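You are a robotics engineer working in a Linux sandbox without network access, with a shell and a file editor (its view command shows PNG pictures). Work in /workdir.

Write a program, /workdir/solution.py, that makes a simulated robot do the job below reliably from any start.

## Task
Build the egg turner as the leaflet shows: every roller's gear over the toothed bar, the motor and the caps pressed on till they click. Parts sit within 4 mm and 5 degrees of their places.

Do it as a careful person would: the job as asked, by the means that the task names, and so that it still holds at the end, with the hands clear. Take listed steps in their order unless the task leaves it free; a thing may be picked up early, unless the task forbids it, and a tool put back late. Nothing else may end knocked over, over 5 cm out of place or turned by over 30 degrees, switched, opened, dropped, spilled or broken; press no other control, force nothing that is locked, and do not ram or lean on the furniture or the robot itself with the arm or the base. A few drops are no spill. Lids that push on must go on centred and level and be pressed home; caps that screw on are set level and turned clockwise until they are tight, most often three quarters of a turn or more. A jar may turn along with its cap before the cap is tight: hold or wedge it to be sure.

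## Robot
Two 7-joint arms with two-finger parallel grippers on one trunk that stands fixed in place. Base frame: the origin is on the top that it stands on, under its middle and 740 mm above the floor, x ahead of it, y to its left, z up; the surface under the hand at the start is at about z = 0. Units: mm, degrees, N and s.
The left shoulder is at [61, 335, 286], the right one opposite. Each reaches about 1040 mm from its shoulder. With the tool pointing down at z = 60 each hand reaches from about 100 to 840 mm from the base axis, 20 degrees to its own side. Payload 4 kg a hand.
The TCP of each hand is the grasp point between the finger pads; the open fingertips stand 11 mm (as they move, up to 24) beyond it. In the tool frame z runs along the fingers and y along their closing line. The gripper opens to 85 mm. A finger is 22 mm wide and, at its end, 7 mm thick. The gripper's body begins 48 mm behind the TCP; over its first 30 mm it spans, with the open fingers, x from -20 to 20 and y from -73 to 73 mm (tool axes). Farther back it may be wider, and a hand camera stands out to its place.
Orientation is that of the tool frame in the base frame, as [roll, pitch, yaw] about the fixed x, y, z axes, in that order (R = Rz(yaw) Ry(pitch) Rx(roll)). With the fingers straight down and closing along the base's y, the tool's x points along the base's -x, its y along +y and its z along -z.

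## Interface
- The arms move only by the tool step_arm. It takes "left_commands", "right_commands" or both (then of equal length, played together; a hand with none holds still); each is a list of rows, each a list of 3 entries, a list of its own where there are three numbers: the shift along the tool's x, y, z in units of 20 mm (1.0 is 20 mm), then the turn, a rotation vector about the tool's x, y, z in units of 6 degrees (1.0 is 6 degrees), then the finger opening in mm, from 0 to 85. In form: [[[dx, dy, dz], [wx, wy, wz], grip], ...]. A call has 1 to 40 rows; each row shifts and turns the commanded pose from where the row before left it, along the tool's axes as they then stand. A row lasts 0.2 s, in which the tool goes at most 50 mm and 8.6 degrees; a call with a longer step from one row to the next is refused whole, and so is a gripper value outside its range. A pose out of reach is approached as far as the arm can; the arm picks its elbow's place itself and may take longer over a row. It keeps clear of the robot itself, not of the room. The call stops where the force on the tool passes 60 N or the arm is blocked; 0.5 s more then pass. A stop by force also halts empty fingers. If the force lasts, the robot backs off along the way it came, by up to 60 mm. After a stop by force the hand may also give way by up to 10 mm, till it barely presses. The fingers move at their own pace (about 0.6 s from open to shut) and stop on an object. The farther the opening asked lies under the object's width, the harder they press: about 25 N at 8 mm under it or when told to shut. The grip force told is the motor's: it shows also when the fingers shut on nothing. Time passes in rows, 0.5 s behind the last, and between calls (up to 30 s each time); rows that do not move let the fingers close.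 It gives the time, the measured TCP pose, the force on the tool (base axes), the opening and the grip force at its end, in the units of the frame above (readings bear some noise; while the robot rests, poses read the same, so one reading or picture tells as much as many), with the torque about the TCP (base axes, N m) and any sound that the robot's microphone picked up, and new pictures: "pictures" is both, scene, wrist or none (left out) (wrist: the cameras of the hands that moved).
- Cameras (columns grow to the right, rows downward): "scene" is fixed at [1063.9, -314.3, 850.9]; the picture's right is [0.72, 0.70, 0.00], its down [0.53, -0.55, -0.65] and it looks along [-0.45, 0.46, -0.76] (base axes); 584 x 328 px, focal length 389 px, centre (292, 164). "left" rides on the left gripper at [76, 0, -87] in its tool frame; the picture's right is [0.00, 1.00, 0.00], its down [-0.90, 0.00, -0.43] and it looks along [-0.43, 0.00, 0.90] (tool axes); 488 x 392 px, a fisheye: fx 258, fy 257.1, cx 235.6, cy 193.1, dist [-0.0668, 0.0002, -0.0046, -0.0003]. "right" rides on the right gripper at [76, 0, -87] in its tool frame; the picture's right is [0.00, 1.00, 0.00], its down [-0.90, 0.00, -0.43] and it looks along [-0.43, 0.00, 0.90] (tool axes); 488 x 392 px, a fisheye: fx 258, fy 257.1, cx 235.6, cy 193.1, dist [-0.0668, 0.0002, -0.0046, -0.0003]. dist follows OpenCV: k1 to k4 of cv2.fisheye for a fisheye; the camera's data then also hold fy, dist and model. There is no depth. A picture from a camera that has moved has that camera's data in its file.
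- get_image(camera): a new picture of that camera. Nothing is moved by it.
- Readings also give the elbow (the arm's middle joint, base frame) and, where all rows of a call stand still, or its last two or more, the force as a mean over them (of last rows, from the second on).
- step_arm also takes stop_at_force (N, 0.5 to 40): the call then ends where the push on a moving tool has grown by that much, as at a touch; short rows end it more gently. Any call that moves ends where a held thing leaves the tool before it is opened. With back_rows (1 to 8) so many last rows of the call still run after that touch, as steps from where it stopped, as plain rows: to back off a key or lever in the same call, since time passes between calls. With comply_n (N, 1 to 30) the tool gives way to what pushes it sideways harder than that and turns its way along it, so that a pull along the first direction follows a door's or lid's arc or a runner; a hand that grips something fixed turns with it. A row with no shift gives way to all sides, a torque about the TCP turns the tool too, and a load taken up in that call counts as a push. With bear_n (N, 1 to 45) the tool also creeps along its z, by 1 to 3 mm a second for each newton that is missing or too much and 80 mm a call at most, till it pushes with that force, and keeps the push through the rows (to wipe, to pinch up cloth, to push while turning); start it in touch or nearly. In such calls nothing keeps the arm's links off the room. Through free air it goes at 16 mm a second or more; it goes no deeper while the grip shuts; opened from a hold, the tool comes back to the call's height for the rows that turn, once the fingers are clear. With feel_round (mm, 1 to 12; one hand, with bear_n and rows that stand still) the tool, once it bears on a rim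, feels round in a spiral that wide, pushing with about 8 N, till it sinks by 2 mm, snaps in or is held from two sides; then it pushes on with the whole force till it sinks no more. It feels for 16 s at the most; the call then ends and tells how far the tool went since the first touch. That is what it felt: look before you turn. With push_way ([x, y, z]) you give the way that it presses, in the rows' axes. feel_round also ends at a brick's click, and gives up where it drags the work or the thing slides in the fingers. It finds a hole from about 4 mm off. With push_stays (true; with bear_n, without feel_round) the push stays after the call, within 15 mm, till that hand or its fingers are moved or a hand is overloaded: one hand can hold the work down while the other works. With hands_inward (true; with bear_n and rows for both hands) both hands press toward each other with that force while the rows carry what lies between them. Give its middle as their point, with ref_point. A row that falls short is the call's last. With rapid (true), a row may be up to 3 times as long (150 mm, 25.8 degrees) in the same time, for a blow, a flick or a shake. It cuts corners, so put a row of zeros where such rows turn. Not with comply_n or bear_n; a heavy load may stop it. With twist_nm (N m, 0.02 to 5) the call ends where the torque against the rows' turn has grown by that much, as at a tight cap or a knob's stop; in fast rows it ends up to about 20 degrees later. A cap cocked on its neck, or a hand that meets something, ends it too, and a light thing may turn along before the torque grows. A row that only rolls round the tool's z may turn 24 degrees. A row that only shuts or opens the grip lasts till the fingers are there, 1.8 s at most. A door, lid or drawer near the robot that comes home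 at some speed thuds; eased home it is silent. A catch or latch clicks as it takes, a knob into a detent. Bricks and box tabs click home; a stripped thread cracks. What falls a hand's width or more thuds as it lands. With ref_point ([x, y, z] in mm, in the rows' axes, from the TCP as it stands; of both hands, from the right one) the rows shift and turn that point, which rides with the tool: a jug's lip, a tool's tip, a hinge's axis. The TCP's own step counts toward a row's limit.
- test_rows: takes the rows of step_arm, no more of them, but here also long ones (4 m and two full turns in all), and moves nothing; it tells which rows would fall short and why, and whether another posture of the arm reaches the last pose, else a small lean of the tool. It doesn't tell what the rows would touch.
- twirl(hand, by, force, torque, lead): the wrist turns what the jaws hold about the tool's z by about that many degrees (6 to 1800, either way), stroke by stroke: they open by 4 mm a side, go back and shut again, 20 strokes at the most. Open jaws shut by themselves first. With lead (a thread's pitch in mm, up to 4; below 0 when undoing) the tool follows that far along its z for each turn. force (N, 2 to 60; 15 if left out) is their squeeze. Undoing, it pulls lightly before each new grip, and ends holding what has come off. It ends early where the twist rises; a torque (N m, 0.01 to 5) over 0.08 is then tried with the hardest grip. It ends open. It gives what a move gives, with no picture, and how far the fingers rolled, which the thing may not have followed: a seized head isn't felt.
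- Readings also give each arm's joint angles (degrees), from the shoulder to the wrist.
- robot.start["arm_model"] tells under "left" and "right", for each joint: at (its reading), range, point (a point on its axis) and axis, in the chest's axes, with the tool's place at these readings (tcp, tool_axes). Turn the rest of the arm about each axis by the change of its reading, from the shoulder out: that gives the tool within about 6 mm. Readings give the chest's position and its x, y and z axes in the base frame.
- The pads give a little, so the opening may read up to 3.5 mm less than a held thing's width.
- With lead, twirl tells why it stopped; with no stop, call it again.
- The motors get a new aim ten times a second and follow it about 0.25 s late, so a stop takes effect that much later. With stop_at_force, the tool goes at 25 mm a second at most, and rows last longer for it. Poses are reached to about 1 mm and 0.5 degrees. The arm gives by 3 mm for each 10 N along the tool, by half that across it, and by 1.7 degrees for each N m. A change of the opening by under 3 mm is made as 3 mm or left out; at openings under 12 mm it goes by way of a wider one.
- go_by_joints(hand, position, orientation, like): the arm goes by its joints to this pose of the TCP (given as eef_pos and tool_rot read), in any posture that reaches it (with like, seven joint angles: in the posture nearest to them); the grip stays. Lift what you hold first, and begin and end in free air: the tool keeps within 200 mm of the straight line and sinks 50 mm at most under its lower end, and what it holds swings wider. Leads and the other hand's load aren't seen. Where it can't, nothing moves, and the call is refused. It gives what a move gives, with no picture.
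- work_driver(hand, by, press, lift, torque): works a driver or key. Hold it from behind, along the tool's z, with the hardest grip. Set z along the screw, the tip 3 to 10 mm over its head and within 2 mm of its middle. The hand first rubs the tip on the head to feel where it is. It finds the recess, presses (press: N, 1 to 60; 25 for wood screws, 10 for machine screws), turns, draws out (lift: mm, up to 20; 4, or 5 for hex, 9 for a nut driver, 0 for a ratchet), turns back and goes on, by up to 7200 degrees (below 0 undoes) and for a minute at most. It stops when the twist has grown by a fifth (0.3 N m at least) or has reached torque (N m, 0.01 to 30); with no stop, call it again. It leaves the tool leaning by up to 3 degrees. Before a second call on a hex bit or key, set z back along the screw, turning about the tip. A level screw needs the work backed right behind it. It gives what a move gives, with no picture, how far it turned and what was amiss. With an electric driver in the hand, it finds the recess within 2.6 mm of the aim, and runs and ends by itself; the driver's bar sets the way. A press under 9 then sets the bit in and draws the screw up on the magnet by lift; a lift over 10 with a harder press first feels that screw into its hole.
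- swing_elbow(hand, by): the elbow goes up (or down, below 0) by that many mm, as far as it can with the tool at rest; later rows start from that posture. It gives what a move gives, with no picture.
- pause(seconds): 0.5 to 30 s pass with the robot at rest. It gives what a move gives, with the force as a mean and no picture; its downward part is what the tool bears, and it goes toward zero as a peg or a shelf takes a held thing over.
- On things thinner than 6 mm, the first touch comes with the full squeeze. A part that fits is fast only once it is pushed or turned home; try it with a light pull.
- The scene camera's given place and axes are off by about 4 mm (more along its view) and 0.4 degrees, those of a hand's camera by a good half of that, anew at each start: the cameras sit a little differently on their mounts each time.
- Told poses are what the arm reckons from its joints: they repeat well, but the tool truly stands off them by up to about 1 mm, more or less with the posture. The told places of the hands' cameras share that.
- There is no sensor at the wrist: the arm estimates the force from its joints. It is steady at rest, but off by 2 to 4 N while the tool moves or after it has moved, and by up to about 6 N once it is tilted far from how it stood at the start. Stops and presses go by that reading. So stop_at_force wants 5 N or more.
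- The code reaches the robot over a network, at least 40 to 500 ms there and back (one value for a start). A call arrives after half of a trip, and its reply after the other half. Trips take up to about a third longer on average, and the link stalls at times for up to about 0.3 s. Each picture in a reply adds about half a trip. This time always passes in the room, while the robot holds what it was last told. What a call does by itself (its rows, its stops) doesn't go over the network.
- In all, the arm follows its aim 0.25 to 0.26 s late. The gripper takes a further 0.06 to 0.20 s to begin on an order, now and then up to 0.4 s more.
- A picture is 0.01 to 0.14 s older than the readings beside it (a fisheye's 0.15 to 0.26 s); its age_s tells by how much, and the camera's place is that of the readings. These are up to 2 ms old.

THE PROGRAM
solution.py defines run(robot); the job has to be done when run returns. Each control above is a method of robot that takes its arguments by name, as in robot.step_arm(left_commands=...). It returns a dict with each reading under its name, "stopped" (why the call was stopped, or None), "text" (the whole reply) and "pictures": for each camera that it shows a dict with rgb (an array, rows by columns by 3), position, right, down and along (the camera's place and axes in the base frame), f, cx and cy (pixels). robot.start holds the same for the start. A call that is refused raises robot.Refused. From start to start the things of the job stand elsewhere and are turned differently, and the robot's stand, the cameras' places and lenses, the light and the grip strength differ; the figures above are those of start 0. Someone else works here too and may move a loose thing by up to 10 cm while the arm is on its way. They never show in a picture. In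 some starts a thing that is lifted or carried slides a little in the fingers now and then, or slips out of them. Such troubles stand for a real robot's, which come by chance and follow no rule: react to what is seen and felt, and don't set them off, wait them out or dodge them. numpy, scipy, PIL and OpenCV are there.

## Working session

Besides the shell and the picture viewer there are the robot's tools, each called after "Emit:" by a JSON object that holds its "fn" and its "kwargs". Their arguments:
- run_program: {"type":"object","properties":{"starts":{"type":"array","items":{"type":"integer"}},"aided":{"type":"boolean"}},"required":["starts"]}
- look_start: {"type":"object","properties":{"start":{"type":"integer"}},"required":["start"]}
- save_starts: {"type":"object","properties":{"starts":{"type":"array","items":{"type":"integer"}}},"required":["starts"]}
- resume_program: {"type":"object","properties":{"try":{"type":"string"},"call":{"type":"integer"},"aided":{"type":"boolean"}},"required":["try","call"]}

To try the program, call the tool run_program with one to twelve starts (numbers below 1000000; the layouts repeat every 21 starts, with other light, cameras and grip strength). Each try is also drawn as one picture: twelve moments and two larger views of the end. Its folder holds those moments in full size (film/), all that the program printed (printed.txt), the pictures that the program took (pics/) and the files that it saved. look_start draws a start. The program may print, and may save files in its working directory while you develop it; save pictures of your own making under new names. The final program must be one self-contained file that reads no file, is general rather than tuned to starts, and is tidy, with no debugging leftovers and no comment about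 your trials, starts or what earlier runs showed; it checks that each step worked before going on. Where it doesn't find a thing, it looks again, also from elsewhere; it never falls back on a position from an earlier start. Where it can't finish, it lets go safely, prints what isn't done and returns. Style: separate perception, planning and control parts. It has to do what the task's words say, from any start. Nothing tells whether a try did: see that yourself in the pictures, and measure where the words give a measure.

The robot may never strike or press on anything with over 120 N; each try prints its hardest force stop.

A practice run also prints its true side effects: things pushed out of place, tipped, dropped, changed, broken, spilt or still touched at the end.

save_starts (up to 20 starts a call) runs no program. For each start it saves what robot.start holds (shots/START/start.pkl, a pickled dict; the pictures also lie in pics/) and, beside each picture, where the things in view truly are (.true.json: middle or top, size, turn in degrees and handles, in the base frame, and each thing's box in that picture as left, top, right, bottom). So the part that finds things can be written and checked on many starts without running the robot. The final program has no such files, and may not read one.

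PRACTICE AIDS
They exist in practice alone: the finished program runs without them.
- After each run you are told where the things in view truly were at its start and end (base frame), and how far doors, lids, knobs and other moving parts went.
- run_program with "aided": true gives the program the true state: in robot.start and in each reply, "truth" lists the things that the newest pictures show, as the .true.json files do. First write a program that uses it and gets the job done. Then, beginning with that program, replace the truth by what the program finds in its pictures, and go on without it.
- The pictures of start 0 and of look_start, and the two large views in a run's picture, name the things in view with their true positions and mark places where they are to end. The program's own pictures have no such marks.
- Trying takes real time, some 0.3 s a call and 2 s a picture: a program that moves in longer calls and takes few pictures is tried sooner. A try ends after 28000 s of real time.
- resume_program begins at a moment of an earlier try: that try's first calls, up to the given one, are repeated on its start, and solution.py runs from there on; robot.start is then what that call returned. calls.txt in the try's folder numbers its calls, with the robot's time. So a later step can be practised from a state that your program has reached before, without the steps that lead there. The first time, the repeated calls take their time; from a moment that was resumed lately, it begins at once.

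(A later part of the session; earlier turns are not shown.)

Emit:
{"fn": "run_program", "kwargs": {"starts": [21,2,3,5,8,10,14,16], "aided": true}}

```text
start 21: the program ran to its end; ended at 64 s after 23 calls; force stops 0; side effects: none; picture: runs/008_start21/film.png
truly, at the start (base frame, mm): toothed bar middle [581.0, 380.0, 41.0], turned 180.0 degrees; egg roller middle [710.0, -135.0, 26.0], turned 180.0 degrees; egg roller middle [658.0, -135.0, 26.0], turned 180.0 degrees; egg roller middle [606.0, -135.0, 26.0], turned 180.0 degrees; egg roller middle [554.0, -135.0, 26.0], turned 180.0 degrees; egg roller middle [502.0, -135.0, 26.0], turned 180.0 degrees; egg roller middle [450.0, -135.0, 26.0], turned 180.0 degrees; keeper strip middle [580.0, 430.0, 23.0], turned 180.0 degrees; lane divider middle [580.0, 532.0, 24.0], turned 180.0 degrees; keeper strip middle [580.0, 482.0, 23.0], turned 180.0 degrees; lane divider middle [580.0, 578.0, 24.0], turned 180.0 degrees; drive arm middle [690.0, 300.0, 22.0], turned 90.0 degrees; push cap middle [662.0, -22.0, 17.0], turned -104.0 degrees; push cap middle [609.0, -22.0, 17.0], turned 85.0 degrees; push cap middle [757.0, 59.0, 8.0], turned 86.0 degrees; push cap middle [758.0, 156.0, 8.0], turned -93.0 degrees
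truly, at the end (base frame, mm): toothed bar middle [581.0, 380.0, 41.0], turned 180.0 degrees; egg roller middle [710.0, -135.0, 26.0], turned 180.0 degrees; egg roller middle [658.0, -135.0, 26.0], turned 180.0 degrees; egg roller middle [606.0, -135.0, 26.0], turned 180.0 degrees; egg roller middle [554.0, -135.0, 26.0], turned 180.0 degrees; egg roller middle [502.0, -135.0, 26.0], turned 180.0 degrees; egg roller middle [450.0, -135.0, 26.0], turned 180.0 degrees; keeper strip middle [580.0, 430.0, 23.0], turned 180.0 degrees; lane divider middle [580.0, 532.0, 24.0], turned 180.0 degrees; keeper strip middle [580.0, 482.0, 23.0], turned 180.0 degrees; lane divider middle [580.0, 578.0, 24.0], turned 180.0 degrees; drive arm middle [690.0, 300.0, 22.0], turned 90.0 degrees; push cap middle [662.0, -22.0, 17.0], turned -104.0 degrees; push cap middle [609.0, -22.0, 17.0], turned 85.0 degrees; push cap middle [757.0, 59.0, 8.0], turned 86.0 degrees; push cap middle [758.0, 156.0, 8.0], turned -93.0 degrees
MISS left [590. 410. 250.] [-101.4   64.8  -61.2   15.4   -8.8 -121.4] None [-39.9, 69.0, -120.2, 90.7, 66.0, 117.4, 175.3]
MISS left [590. 120. 250.] [-101.6 -222.8  -61.    15.6   -8.8 -121. ] None [-39.6, 69.0, -120.0, 90.8, 65.9, 117.3, 175.4]

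start 2: the program ran to its end; ended at 60 s after 23 calls; force stops 0; side effects: none; picture: runs/008_start2/film.png
truly, at the start (base frame, mm): toothed bar middle [581.0, 380.0, 41.0], turned 180.0 degrees; egg roller middle [710.0, -135.0, 26.0], turned 180.0 degrees; egg roller middle [658.0, -135.0, 26.0], turned 180.0 degrees; egg roller middle [606.0, -135.0, 26.0], turned 180.0 degrees; egg roller middle [554.0, -135.0, 26.0], turned 180.0 degrees; egg roller middle [502.0, -135.0, 26.0], turned 180.0 degrees; egg roller middle [450.0, -135.0, 26.0], turned 180.0 degrees; keeper strip middle [580.0, 430.0, 23.0], turned 180.0 degrees; lane divider middle [580.0, 532.0, 24.0], turned 180.0 degrees; keeper strip middle [580.0, 482.0, 23.0], turned 180.0 degrees; lane divider middle [580.0, 578.0, 24.0], turned 180.0 degrees; drive arm middle [690.0, 300.0, 22.0], turned 90.0 degrees; push cap middle [749.0, 200.0, 8.0], turned -49.0 degrees; push cap middle [736.0, 70.0, 17.0], turned 76.0 degrees; push cap middle [716.0, 156.0, 17.0], turned 92.0 degrees; push cap middle [767.0, 3.0, 8.0], turned -91.0 degrees
truly, at the end (base frame, mm): toothed bar middle [581.0, 380.0, 41.0], turned 180.0 degrees; egg roller middle [710.0, -135.0, 26.0], turned 180.0 degrees; egg roller middle [658.0, -135.0, 26.0], turned 180.0 degrees; egg roller middle [606.0, -135.0, 26.0], turned 180.0 degrees; egg roller middle [554.0, -135.0, 26.0], turned 180.0 degrees; egg roller middle [502.0, -135.0, 26.0], turned 180.0 degrees; egg roller middle [450.0, -135.0, 26.0], turned 180.0 degrees; keeper strip middle [580.0, 430.0, 23.0], turned 180.0 degrees; lane divider middle [580.0, 532.0, 24.0], turned 180.0 degrees; keeper strip middle [580.0, 482.0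, 23.0], turned 180.0 degrees; lane divider middle [580.0, 578.0, 24.0], turned 180.0 degrees; drive arm middle [690.0, 300.0, 22.0], turned 90.0 degrees; push cap middle [749.0, 200.0, 8.0], turned -49.0 degrees; push cap middle [736.0, 70.0, 17.0], turned 76.0 degrees; push cap middle [716.0, 156.0, 17.0], turned 92.0 degrees; push cap middle [767.0, 3.0, 8.0], turned -91.0 degrees
MISS left [590. 410. 250.] [ -84.9   49.1  -49.7   16.2   -8.2 -126. ] None [136.1, -70.0, 60.2, 90.7, 67.1, 117.4, 175.3]
MISS left [590. 120. 250.] [ -85.2 -239.2  -48.8   16.3   -8.2 -125.6] None [136.3, -70.0, 60.4, 90.9, 67.1, 117.3, 175.5]
MISS left [712.9  28.4 101.1] [-47.7 -35.3 -18.6  -0.2  -3.4   0. ] None [175.2, -76.5, 93.6, 58.5, 79.5, 88.1, -28.5]
MISS left [450. 520. 230.] [-0.2  1.1 -2.2  0.2 -0.2 -0.1] None [108.3, -62.5, 76.0, 96.4, 60.8, 99.6, -30.8]

start 3: the program ran to its end; ended at 63 s after 23 calls; force stops 0; side effects: none; picture: runs/008_start3/film.png
truly, at the start (base frame, mm): toothed bar middle [631.0, 330.0, 41.0], turned 180.0 degrees; egg roller middle [760.0, -185.0, 26.0], turned 180.0 degrees; egg roller middle [708.0, -185.0, 26.0], turned 180.0 degrees; egg roller middle [656.0, -185.0, 26.0], turned 180.0 degrees; egg roller middle [604.0, -185.0, 26.0], turned 180.0 degrees; egg roller middle [552.0, -185.0, 26.0], turned 180.0 degrees; egg roller middle [500.0, -185.0, 26.0], turned 180.0 degrees; keeper strip middle [630.0, 380.0, 23.0], turned 180.0 degrees; lane divider middle [630.0, 482.0, 24.0], turned 180.0 degrees; keeper strip middle [630.0, 432.0, 23.0], turned 180.0 degrees; lane divider middle [630.0, 528.0, 24.0], turned 180.0 degrees; drive arm middle [740.0, 250.0, 22.0], turned 90.0 degrees; push cap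 middle [765.0, -63.0, 17.0], turned -17.0 degrees; push cap middle [780.0, 156.0, 17.0], turned 160.0 degrees; push cap middle [723.0, -20.0, 17.0], turned -63.0 degrees; push cap middle [759.0, 292.0, 17.0], turned -76.0 degrees
truly, at the end (base frame, mm): toothed bar middle [631.0, 330.0, 41.0], turned 180.0 degrees; egg roller middle [760.0, -185.0, 26.0], turned 180.0 degrees; egg roller middle [708.0, -185.0, 26.0], turned 180.0 degrees; egg roller middle [656.0, -185.0, 26.0], turned 180.0 degrees; egg roller middle [604.0, -185.0, 26.0], turned 180.0 degrees; egg roller middle [552.0, -185.0, 26.0], turned 180.0 degrees; egg roller middle [500.0, -185.0, 26.0], turned 180.0 degrees; keeper strip middle [630.0, 380.0, 23.0], turned 180.0 degrees; lane divider middle [630.0, 482.0, 24.0], turned 180.0 degrees; keeper strip middle [630.0, 432.0, 23.0], turned 180.0 degrees; lane divider middle [630.0, 528.0, 24.0], turned 180.0 degrees; drive arm middle [740.0, 250.0, 22.0], turned 90.0 degrees; push cap middle [765.0, -63.0, 17.0], turned -17.0 degrees; push cap middle [780.0, 156.0, 17.0], turned 160.0 degrees; push cap middle [723.0, -20.0, 17.0], turned -63.0 degrees; push cap middle [759.0, 292.0, 17.0], turned -76.0 degrees
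MISS left [590. 410. 250.] [ -76.2   63.4  -46.9   16.6   -8.5 -125.3] None [-37.9, 70.1, -117.9, 86.1, 69.4, 117.5, 175.5]
MISS left [590. 120. 250.] [ -76.5 -225.2  -47.2   16.6   -8.4 -124.9] None [-37.7, 69.9, -117.8, 86.1, 69.3, 117.5, 175.7]

start 5: the program ran to its end; ended at 70 s after 23 calls; force stops 0; side effects: none; picture: runs/008_start5/film.png
truly, at the start (base frame, mm): toothed bar middle [581.0, 330.0, 41.0], turned 180.0 degrees; egg roller middle [710.0, -185.0, 26.0], turned 180.0 degrees; egg roller middle [658.0, -185.0, 26.0], turned 180.0 degrees; egg roller middle [606.0, -185.0, 26.0], turned 180.0 degrees; egg roller middle [554.0, -185.0, 26.0], turned 180.0 degrees; egg roller middle [502.0, -185.0, 26.0], turned 180.0 degrees; egg roller middle [450.0, -185.0, 26.0], turned 180.0 degrees; keeper strip middle [580.0, 380.0, 23.0], turned 180.0 degrees; lane divider middle [580.0, 482.0, 24.0], turned 180.0 degrees; keeper strip middle [580.0, 432.0, 23.0], turned 180.0 degrees; lane divider middle [580.0, 528.0, 24.0], turned 180.0 degrees; drive arm middle [690.0, 250.0, 22.0], turned 90.0 degrees; push cap middle [749.0, -309.0, 8.0], turned 149.0 degrees; push cap middle [719.0, 18.0, 17.0], turned -53.0 degrees; push cap middle [659.0, -58.0, 17.0], turned 169.0 degrees; push cap middle [723.0, -26.0, 17.0], turned -96.0 degrees
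truly, at the end (base frame, mm): toothed bar middle [581.0, 330.0, 41.0], turned 180.0 degrees; egg roller middle [710.0, -185.0, 26.0], turned 180.0 degrees; egg roller middle [658.0, -185.0, 26.0], turned 180.0 degrees; egg roller middle [606.0, -185.0, 26.0], turned 180.0 degrees; egg roller middle [554.0, -185.0, 26.0], turned 180.0 degrees; egg roller middle [502.0, -185.0, 26.0], turned 180.0 degrees; egg roller middle [450.0, -185.0, 26.0], turned 180.0 degrees; keeper strip middle [580.0, 380.0, 23.0], turned 180.0 degrees; lane divider middle [580.0, 482.0, 24.0], turned 180.0 degrees; keeper strip middle [580.0, 432.0, 23.0], turned 180.0 degrees; lane divider middle [580.0, 528.0, 24.0], turned 180.0 degrees; drive arm middle [690.0, 250.0, 22.0], turned 90.0 degrees; push cap middle [749.0, -309.0, 8.0], turned 149.0 degrees; push cap middle [719.0, 18.0, 17.0], turned -53.0 degrees; push cap middle [659.0, -58.0, 17.0], turned 169.0 degrees; push cap middle [723.0, -26.0, 17.0], turned -96.0 degrees
MISS left [590. 410. 250.] [ -98.    67.1  -76.9   15.6   -8.6 -122.4] None [-39.9, 66.6, -119.6, 88.8, 64.4, 117.3, 175.3]
MISS left [590. 120. 250.] [ -98.8 -221.1  -75.7   15.7   -8.6 -121.9] None [-39.8, 66.6, -119.6, 89.1, 64.4, 117.1, 175.5]

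start 8: the program ran to its end; ended at 67 s after 23 calls; force stops 0; side effects: none; picture: runs/008_start8/film.png
truly, at the start (base frame, mm): toothed bar middle [580.0, 380.0, 41.0], turned -180.0 degrees; egg roller middle [711.0, -135.0, 26.0], turned -180.0 degrees; egg roller middle [659.0, -135.0, 26.0], turned -180.0 degrees; egg roller middle [607.0, -135.0, 26.0], turned -180.0 degrees; egg roller middle [555.0, -135.0, 26.0], turned -180.0 degrees; egg roller middle [503.0, -135.0, 26.0], turned -180.0 degrees; egg roller middle [451.0, -135.0, 26.0], turned -180.0 degrees; keeper strip middle [580.0, 430.0, 23.0], turned -180.0 degrees; lane divider middle [580.0, 532.0, 24.0], turned -180.0 degrees; keeper strip middle [580.0, 482.0, 23.0], turned -180.0 degrees; lane divider middle [580.0, 578.0, 24.0], turned -180.0 degrees; drive arm middle [690.0, 300.0, 22.0], turned 90.0 degrees; push cap middle [717.0, 123.0, 17.0], turned 42.0 degrees; push cap middle [722.0, 349.0, 17.0], turned -42.0 degrees; push cap middle [748.0, 257.0, 8.0], turned -79.0 degrees; push cap middle [698.0, 174.0, 17.0], turned -9.0 degrees
truly, at the end (base frame, mm): toothed bar middle [580.0, 380.0, 41.0], turned -180.0 degrees; egg roller middle [711.0, -135.0, 26.0], turned -180.0 degrees; egg roller middle [659.0, -135.0, 26.0], turned -180.0 degrees; egg roller middle [607.0, -135.0, 26.0], turned -180.0 degrees; egg roller middle [555.0, -135.0, 26.0], turned -180.0 degrees; egg roller middle [503.0, -135.0, 26.0], turned -180.0 degrees; egg roller middle [451.0, -135.0, 26.0], turned -180.0 degrees; keeper strip middle [580.0, 430.0, 23.0], turned -180.0 degrees; lane divider middle [580.0, 532.0, 24.0], turned -180.0 degrees; keeper strip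 middle [580.0, 482.0, 23.0], turned -180.0 degrees; lane divider middle [580.0, 578.0, 24.0], turned -180.0 degrees; drive arm middle [690.0, 300.0, 22.0], turned 90.0 degrees; push cap middle [717.0, 123.0, 17.0], turned 42.0 degrees; push cap middle [722.0, 349.0, 17.0], turned -42.0 degrees; push cap middle [748.0, 257.0, 8.0], turned -79.0 degrees; push cap middle [698.0, 174.0, 17.0], turned -9.0 degrees
MISS left [590. 410. 250.] [ -91.4   39.2  -53.    16.9   -8.4 -126.4] None [-42.1, 69.8, -118.9, 88.5, 67.7, 117.5, 175.5]
MISS left [590. 120. 250.] [ -91.6 -249.   -53.    16.6   -7.8 -125.9] None [-42.0, 69.5, -118.8, 89.1, 67.8, 117.4, 175.5]

start 10: the program ran to its end; ended at 64 s after 23 calls; force stops 0; side effects: none; picture: runs/008_start10/film.png
truly, at the start (base frame, mm): toothed bar middle [581.0, 380.0, 41.0], turned 180.0 degrees; egg roller middle [710.0, -135.0, 26.0], turned 180.0 degrees; egg roller middle [658.0, -135.0, 26.0], turned 180.0 degrees; egg roller middle [606.0, -135.0, 26.0], turned 180.0 degrees; egg roller middle [554.0, -135.0, 26.0], turned 180.0 degrees; egg roller middle [502.0, -135.0, 26.0], turned 180.0 degrees; egg roller middle [450.0, -135.0, 26.0], turned 180.0 degrees; keeper strip middle [580.0, 430.0, 23.0], turned 180.0 degrees; lane divider middle [580.0, 532.0, 24.0], turned 180.0 degrees; keeper strip middle [580.0, 482.0, 23.0], turned 180.0 degrees; lane divider middle [580.0, 578.0, 24.0], turned 180.0 degrees; drive arm middle [690.0, 300.0, 22.0], turned 90.0 degrees; push cap middle [751.0, 182.0, 8.0], turned -90.0 degrees; push cap middle [739.0, -10.0, 17.0], turned -24.0 degrees; push cap middle [635.0, -22.0, 17.0], turned 121.0 degrees; push cap middle [709.0, 235.0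, 17.0], turned 72.0 degrees
truly, at the end (base frame, mm): toothed bar middle [581.0, 380.0, 41.0], turned 180.0 degrees; egg roller middle [710.0, -135.0, 26.0], turned 180.0 degrees; egg roller middle [658.0, -135.0, 26.0], turned 180.0 degrees; egg roller middle [606.0, -135.0, 26.0], turned 180.0 degrees; egg roller middle [554.0, -135.0, 26.0], turned 180.0 degrees; egg roller middle [502.0, -135.0, 26.0], turned 180.0 degrees; egg roller middle [450.0, -135.0, 26.0], turned 180.0 degrees; keeper strip middle [580.0, 430.0, 23.0], turned 180.0 degrees; lane divider middle [580.0, 532.0, 24.0], turned 180.0 degrees; keeper strip middle [580.0, 482.0, 23.0], turned 180.0 degrees; lane divider middle [580.0, 578.0, 24.0], turned 180.0 degrees; drive arm middle [690.0, 300.0, 22.0], turned 90.0 degrees; push cap middle [751.0, 182.0, 8.0], turned -90.0 degrees; push cap middle [739.0, -10.0, 17.0], turned -24.0 degrees; push cap middle [635.0, -22.0, 17.0], turned 121.0 degrees; push cap middle [709.0, 235.0, 17.0], turned 72.0 degrees
MISS left [590. 410. 250.] [ -87.5   41.   -74.4   16.4   -7.9 -127.9] None [-42.3, 66.8, -118.8, 86.5, 65.8, 117.6, 175.0]
MISS left [590. 120. 250.] [ -87.7 -246.   -74.    16.4   -8.  -127.4] None [-42.0, 66.7, -118.7, 86.5, 65.7, 117.5, 175.3]

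start 14: the program ran to its end; ended at 53 s after 23 calls; force stops 0; side effects: none; picture: runs/008_start14/film.png
truly, at the start (base frame, mm): toothed bar middle [580.0, 380.0, 41.0], turned -180.0 degrees; egg roller middle [711.0, -135.0, 26.0], turned -180.0 degrees; egg roller middle [659.0, -135.0, 26.0], turned -180.0 degrees; egg roller middle [607.0, -135.0, 26.0], turned -180.0 degrees; egg roller middle [555.0, -135.0, 26.0], turned -180.0 degrees; egg roller middle [503.0, -135.0, 26.0], turned -180.0 degrees; egg roller middle [451.0, -135.0, 26.0], turned -180.0 degrees; keeper strip middle [580.0, 430.0, 23.0], turned -180.0 degrees; lane divider middle [580.0, 532.0, 24.0], turned -180.0 degrees; keeper strip middle [580.0, 482.0, 23.0], turned -180.0 degrees; lane divider middle [580.0, 578.0, 24.0], turned -180.0 degrees; drive arm middle [690.0, 300.0, 22.0], turned 90.0 degrees; push cap middle [588.0, -4.0, 17.0], turned -178.0 degrees; push cap middle [630.0, -7.0, 17.0], turned -38.0 degrees; push cap middle [761.0, 224.0, 8.0], turned 87.0 degrees; push cap middle [751.0, 375.0, 8.0], turned -50.0 degrees
truly, at the end (base frame, mm): toothed bar middle [580.0, 380.0, 41.0], turned 180.0 degrees; egg roller middle [711.0, -135.0, 26.0], turned 180.0 degrees; egg roller middle [659.0, -135.0, 26.0], turned 180.0 degrees; egg roller middle [607.0, -135.0, 26.0], turned 180.0 degrees; egg roller middle [555.0, -135.0, 26.0], turned 180.0 degrees; egg roller middle [503.0, -135.0, 26.0], turned 180.0 degrees; egg roller middle [451.0, -135.0, 26.0], turned 180.0 degrees; keeper strip middle [580.0, 430.0, 23.0], turned 180.0 degrees; lane divider middle [580.0, 532.0, 24.0], turned 180.0 degrees; keeper strip middle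 [580.0, 482.0, 23.0], turned 180.0 degrees; lane divider middle [580.0, 578.0, 24.0], turned 180.0 degrees; drive arm middle [690.0, 300.0, 22.0], turned 90.0 degrees; push cap middle [588.0, -4.0, 17.0], turned -178.0 degrees; push cap middle [630.0, -7.0, 17.0], turned -39.0 degrees; push cap middle [761.0, 224.0, 8.0], turned 87.0 degrees; push cap middle [751.0, 375.0, 8.0], turned -50.0 degrees
 117.3, -175.5]
MISS left [590. 120. 250.] [ -84.5 -241.3  -66.6   16.3   -8.  -126.7] None [-41.0, 67.6, -118.4, 86.6, 66.7, 117.3, 175.4]
MISS right [509. 120. 120.] [-439.2   -7.7 -160.3   -0.4   -0.3  -35. ] None [43.0, 66.1, 119.8, 89.5, -63.5, 116.8, -175.6]
MISS right [509. 120. 120.] [  -8.3  438.5 -159.6   -0.6    0.1 -125. ] None [43.2, 66.1, 119.8, 89.8, -63.5, 116.8, -175.6]
MISS right [509. 120. 130.] [ 1.   0.6 -2.4  0.3  0.1 -0.1] None [68.3, 65.2, 69.6, 56.4, -58.7, 88.2, 15.3]

start 16: the program ran to its end; ended at 61 s after 23 calls; force stops 0; side effects: none; picture: runs/008_start16/film.png
truly, at the start (base frame, mm): toothed bar middle [630.0, 330.0, 41.0], turned -180.0 degrees; egg roller middle [761.0, -185.0, 26.0], turned -180.0 degrees; egg roller middle [709.0, -185.0, 26.0], turned -180.0 degrees; egg roller middle [657.0, -185.0, 26.0], turned -180.0 degrees; egg roller middle [605.0, -185.0, 26.0], turned -180.0 degrees; egg roller middle [553.0, -185.0, 26.0], turned -180.0 degrees; egg roller middle [501.0, -185.0, 26.0], turned -180.0 degrees; keeper strip middle [630.0, 380.0, 23.0], turned -180.0 degrees; lane divider middle [630.0, 482.0, 24.0], turned -180.0 degrees; keeper strip middle [630.0, 432.0, 23.0], turned -180.0 degrees; lane divider middle [630.0, 528.0, 24.0], turned -180.0 degrees; drive arm middle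 [740.0, 250.0, 22.0], turned 90.0 degrees; push cap middle [774.0, 18.0, 17.0], turned 80.0 degrees; push cap middle [738.0, 120.0, 17.0], turned 45.0 degrees; push cap middle [786.0, 211.0, 17.0], turned 162.0 degrees; push cap middle [786.0, 367.0, 17.0], turned 124.0 degrees
truly, at the end (base frame, mm): toothed bar middle [630.0, 330.0, 41.0], turned -180.0 degrees; egg roller middle [761.0, -185.0, 26.0], turned -180.0 degrees; egg roller middle [709.0, -185.0, 26.0], turned -180.0 degrees; egg roller middle [657.0, -185.0, 26.0], turned -180.0 degrees; egg roller middle [605.0, -185.0, 26.0], turned -180.0 degrees; egg roller middle [553.0, -185.0, 26.0], turned -180.0 degrees; egg roller middle [501.0, -185.0, 26.0], turned -180.0 degrees; keeper strip middle [630.0, 380.0, 23.0], turned -180.0 degrees; lane divider middle [630.0, 482.0, 24.0], turned -180.0 degrees; keeper strip middle [630.0, 432.0, 23.0], turned -180.0 degrees; lane divider middle [630.0, 528.0, 24.0], turned -180.0 degrees; drive arm middle [740.0, 250.0, 22.0], turned 90.0 degrees; push cap middle [774.0, 18.0, 17.0], turned 80.0 degrees; push cap middle [738.0, 120.0, 17.0], turned 45.0 degrees; push cap middle [786.0, 211.0, 17.0], turned 162.0 degrees; push cap middle [786.0, 367.0, 17.0], turned 124.0 degrees
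MISS left [590. 410. 250.] [ -87.8   42.5  -66.3   16.9   -8.1 -127.3] None [-41.9, 67.7, -118.5, 86.9, 66.4, 117.5, 175.2]
MISS left [590. 120. 250.] [ -88.1 -245.7  -66.2   16.4   -7.6 -126.8] None [-41.7, 67.6, -118.5, 87.4, 66.6, 117.3, 175.3]
```

```bash
cd /workdir/runs; ls; grep MISS */printed.txt | cut -c1-250
```

```text
003_start0
004_start0
005_start0
006_start0
007_start0
008_start10
008_start14
008_start16
008_start2
008_start21
008_start3
008_start5
008_start8
008_start10/printed.txt:MISS left [590. 410. 250.] [ -87.5   41.   -74.4   16.4   -7.9 -127.9] None [-42.3, 66.8, -118.8, 86.5, 65.8, 117.6, 175.0]
008_start10/printed.txt:MISS left [590. 120. 250.] [ -87.7 -246.   -74.    16.4   -8.  -127.4] None [-42.0, 66.7, -118.7, 86.5, 65.7, 117.5, 175.3]
008_start14/printed.txt:MISS right [ 590. -170.  250.] [ -74.5  151.1  -54.3   16.2   -8.3 -124.6] None [42.3, 65.8, 119.5, 88.4, -63.7, 117.4, -175.5]
008_start14/printed.txt:MISS left [590. 410. 250.] [ -84.1   46.9  -66.5   16.3   -8.1 -127.2] None [-41.3, 67.6, -118.5, 86.6, 66.8, 117.3, 175.2]
008_start14/printed.txt:MISS right [ 450. -330.  230.] [  52.3   -7.3  -52.2   -0.1    0.4 -125. ] None [42.1, 65.8, 119.4, 88.8, -63.5, 117.3, -175.5]
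008_start14/printed.txt:MISS left [590. 120. 250.] [ -84.5 -241.3  -66.6   16.3   -8.  -126.7] None [-41.0, 67.6, -118.4, 86.6, 66.7, 117.3, 175.4]
008_start14/printed.txt:MISS right [509. 120. 120.] [-439.2   -7.7 -160.3   -0.4   -0.3  -35. ] None [43.0, 66.1, 119.8, 89.5, -63.5, 116.8, -175.6]
008_start14/printed.txt:MISS right [509. 120. 120.] [  -8.3  438.5 -159.6   -0.6    0.1 -125. ] None [43.2, 66.1, 119.8, 89.8, -63.5, 116.8, -175.6]
008_start14/printed.txt:MISS right [509. 120. 130.] [ 1.   0.6 -2.4  0.3  0.1 -0.1] None [68.3, 65.2, 69.6, 56.4, -58.7, 88.2, 15.3]
008_start16/printed.txt:MISS left [590. 410. 250.] [ -87.8   42.5  -66.3   16.9   -8.1 -127.3] None [-41.9, 67.7, -118.5, 86.9, 66.4, 117.5, 175.2]
008_start16/printed.txt:MISS left [590. 120. 250.] [ -88.1 -245.7  -66.2   16.4   -7.6 -126.8] None [-41.7, 67.6, -118.5, 87.4, 66.6, 117.3, 175.3]
008_start2/printed.txt:MISS left [590. 410. 250.] [ -84.9   49.1  -49.7   16.2   -8.2 -126. ] None [136.1, -70.0, 60.2, 90.7, 67.1, 117.4, 175.3]
008_start2/printed.txt:MISS left [590. 120. 250.] [ -85.2 -239.2  -48.8   16.3   -8.2 -125.6] None [136.3, -70.0, 60.4, 90.9, 67.1, 117.3, 175.5]
008_start2/printed.txt:MISS left [712.9  28.4 101.1] [-47.7 -35.3 -18.6  -0.2  -3.4   0. ] None [175.2, -76.5, 93.6, 58.5, 79.5, 88.1, -28.5]
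008_start2/printed.txt:MISS left [450. 520. 230.] [-0.2  1.1 -2.2  0.2 -0.2 -0.1] None [108.3, -62.5, 76.0, 96.4, 60.8, 99.6, -30.8]
008_start21/printed.txt:MISS left [590. 410. 250.] [-101.4   64.8  -61.2   15.4   -8.8 -121.4] None [-39.9, 69.0, -120.2, 90.7, 66.0, 117.4, 175.3]
008_start21/printed.txt:MISS left [590. 120. 250.] [-101.6 -222.8  -61.    15.6   -8.8 -121. ] None [-39.6, 69.0, -120.0, 90.8, 65.9, 117.3, 175.4]
008_start3/printed.txt:MISS left [590. 410. 250.] [ -76.2   63.4  -46.9   16.6   -8.5 -125.3] None [-37.9, 70.1, -117.9, 86.1, 69.4, 117.5, 175.5]
008_start3/printed.txt:MISS left [590. 120. 250.] [ -76.5 -225.2  -47.2   16.6   -8.4 -124.9] None [-37.7, 69.9, -117.8, 86.1, 69.3, 117.5, 175.7]
008_start5/printed.txt:MISS left [590. 410. 250.] [ -98.    67.1  -76.9   15.6   -8.6 -122.4] None [-39.9, 66.6, -119.6, 88.8, 64.4, 117.3, 175.3]
008_start5/printed.txt:MISS left [590. 120. 250.] [ -98.8 -221.1  -75.7   15.7   -8.6 -121.9] None [-39.8, 66.6, -119.6, 89.1, 64.4, 117.1, 175.5]
008_start8/printed.txt:MISS left [590. 410. 250.] [ -91.4   39.2  -53.    16.9   -8.4 -126.4] None [-42.1, 69.8, -118.9, 88.5, 67.7, 117.5, 175.5]
008_start8/printed.txt:MISS left [590. 120. 250.] [ -91.6 -249.   -53.    16.6   -7.8 -125.9] None [-42.0, 69.5, -118.8, 89.1, 67.8, 117.4, 175.5]
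```

```bash
cd /workdir; ls; ls src dev runs; cat src/00_head.py; cat dev/arm1.py
```

```text
dev
pics
runs
shots
solution.py
src
start0
v
dev:
arm1.py
e1.py
e2.py
e3.py
e4.py
f.pkl
fitlib.py
geo.py
lib0.py
m2.py
m3.py
m_frame.py
m_parts.py

runs:
003_start0
004_start0
005_start0
006_start0
007_start0
008_start10
008_start14
008_start16
008_start2
008_start21
008_start3
008_start5
008_start8

src:
00_head.py
"""Build the egg turner of the leaflet with two arms and their hand cameras.

Parts of the program: the kit's shapes, perception (finding and fitting those shapes in
pictures), planning (grasps, free places, routes), control (the arms) and the job itself.
Lengths are in mm and angles in degrees. A pose is a 4 x 4 matrix in the base frame.
"""
import itertools

import cv2
import numpy as np
from scipy.ndimage import map_coordinates
from scipy.spatial import ConvexHull
from scipy.spatial.transform import Rotation


# ======================================================================================
# Poses
# ======================================================================================

def pose_of(axes, place):
    pose = np.eye(4)
    pose[:3, :3], pose[:3, 3] = axes, place
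    return pose


def shift(x=0.0, y=0.0, z=0.0):
    return pose_of(np.eye(3), (x, y, z))


def turn(axis, angle):
    return pose_of(Rotation.from_euler(axis, angle, degrees=True).as_matrix(), (0, 0, 0))


def flat(x, y, z, yaw=0.0):
    return shift(x, y, z) @ turn("z", yaw)


def nudge(six):
    """The pose made of a shift and a rotation vector."""
    return pose_of(Rotation.from_rotvec(np.radians(six[3:6])).as_matrix(), six[:3])


def six_of(pose):
    return np.r_[pose[:3, 3], np.degrees(Rotation.from_matrix(pose[:3, :3]).as_rotvec())]


def inverse(pose):
    return pose_of(pose[:3, :3].T, -pose[:3, :3].T @ pose[:3, 3])


def apply(pose, points):
    return np.asarray(points, float) @ pose[:3, :3].T + pose[:3, 3]


def yaw_of(pose):
    """The heading of a pose's x axis, read off its y axis so that a lean doesn't matter."""
    upright = 1.0 if pose[2, 2] > 0 else -1.0
    return float(np.degrees(np.arctan2(-upright * pose[0, 1], upright * pose[1, 1])))


def tilt_of(pose):
    return float(np.degrees(np.arccos(np.clip(pose[2, 2], -1, 1))))


def wrap(angle, period=360.0):
    return (angle + period / 2) % period - period / 2


def apart(a, b):
    """The level distance between two poses."""
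    return float(np.hypot(*(a[:2, 3] - b[:2, 3])))


def hand_pose(place, yaw, lean=0.0):
    """Fingers down, the camera's side toward yaw; a lean swings the fingers toward that side."""
    return flat(*place, yaw) @ turn("x", 180) @ turn("y", lean)


import pickle
class Arm:
    def __init__(s,robot,side):
        s.robot=robot;s.side=side;s.take(robot.start);s.aim=s.pose.copy();s.grip=85.0
    def take(s,r):
        k=s.side+'_';s.r=r
        s.pose=pose_of(Rotation.from_euler('xyz',r[k+'tool_rot'],degrees=True).as_matrix(),r[k+'eef_pos']);s.width=r[k+'grip_width']
    def go(s,*way,grip=None,still=0,**kw):
        rows=[];s.grip=s.grip if grip is None else grip
        for T in way:
            d=six_of(inverse(s.aim)@T);n=max(1,int(np.ceil(max(np.linalg.norm(d[:3])/45,np.linalg.norm(d[3:])/8.4))));R=np.eye(3)
            for i in range(n):
                rows.append([(R.T@d[:3]/n/20).tolist(),(d[3:]/n/6).tolist(),s.grip]);R=R@nudge(d/n)[:3,:3]
            s.aim=T
        rows+=[[[0,0,0],[0,0,0],s.grip]]*still
        while rows:
            r=s.robot.step_arm(**{s.side+'_commands':rows[:40]},**(kw if len(rows)<=40 else {}));s.take(r);rows=rows[40:]
        e=six_of(inverse(s.aim)@s.pose)
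        if r['stopped'] or np.abs(e).max()>2: print('MISS',s.side,s.aim[:3,3],e,r['stopped'],r[s.side+'_joint angles']);s.aim=s.pose.copy()
        return r
SH={'left':np.array([61,335,286.]),'right':np.array([61,-335,286.])}
def run(robot):
    np.set_printoptions(precision=1,suppress=True)
    L,R=Arm(robot,'left'),Arm(robot,'right');shots=[];truth={}
    def look(A,*way,tag,**kw):
        r=A.go(*way,still=3,pictures='wrist',**kw);shots.append(dict(tag=tag,side=A.side,pose=A.pose,w=A.width,pic=r['pictures'][A.side],truth=r['truth'],q=r[A.side+'_joint angles']))
        for t in r['truth']: truth[(t['name'],tuple(t['centre']))]=t
    for t in robot.start['truth']: truth[(t['name'],tuple(t['centre']))]=t
    bar=[t for t in truth.values() if t['name']=='toothed bar'][0]['centre'];fx,fy=bar[0]-51,bar[1]-230
    look(R,hand_pose([520,-170,280],90),hand_pose([590,-170,250],0,15),grip=0,tag='over')
    look(L,hand_pose([520,410,280],90),hand_pose([590,410,250],0,15),grip=0,tag='over')
    R.go(hand_pose([450,-330,230],0))
    look(L,hand_pose([590,120,250],0,15),tag='over')
    for yaw in (-90,0,90): look(L,hand_pose([fx,fy,120],yaw),tag='cal')
    def caps(A):
        for t in [t for t in list(truth.values()) if t['name']=='push cap']:
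            c=np.array(t['centre']);d={k:np.linalg.norm((c-v)[:2]) for k,v in SH.items()}
            if min(d,key=d.get)!=A.side: continue
            az=np.degrees(np.arctan2(*(c-SH[A.side])[1::-1]));u=np.array([np.cos(np.radians(az)),np.sin(np.radians(az)),0])
            A.go(hand_pose(A.aim[:3,3]*[1,1,0]+[0,0,130],az))
            for off,dy,lean in ((0,0,10),(-70,0,30)):
                T=hand_pose([0,0,0],az+dy,lean);T[:3,3]=[c[0],c[1],0]+u*off+[0,0,200]-T[:3,:3]@[76,0,-87]
                look(A,T,grip=50,tag='cap');shots[-1]['cap']=t
    caps(L)
    L.go(hand_pose([450,520,230],0))
    for yaw in (90,0,-90): look(R,hand_pose([fx-20,fy-30,120],yaw),tag='cal')
    caps(R)
    pickle.dump(dict(shots=shots,start=robot.start,truth=list(truth.values())),open('shots.pkl','wb'))
    print(' '*2000)
```

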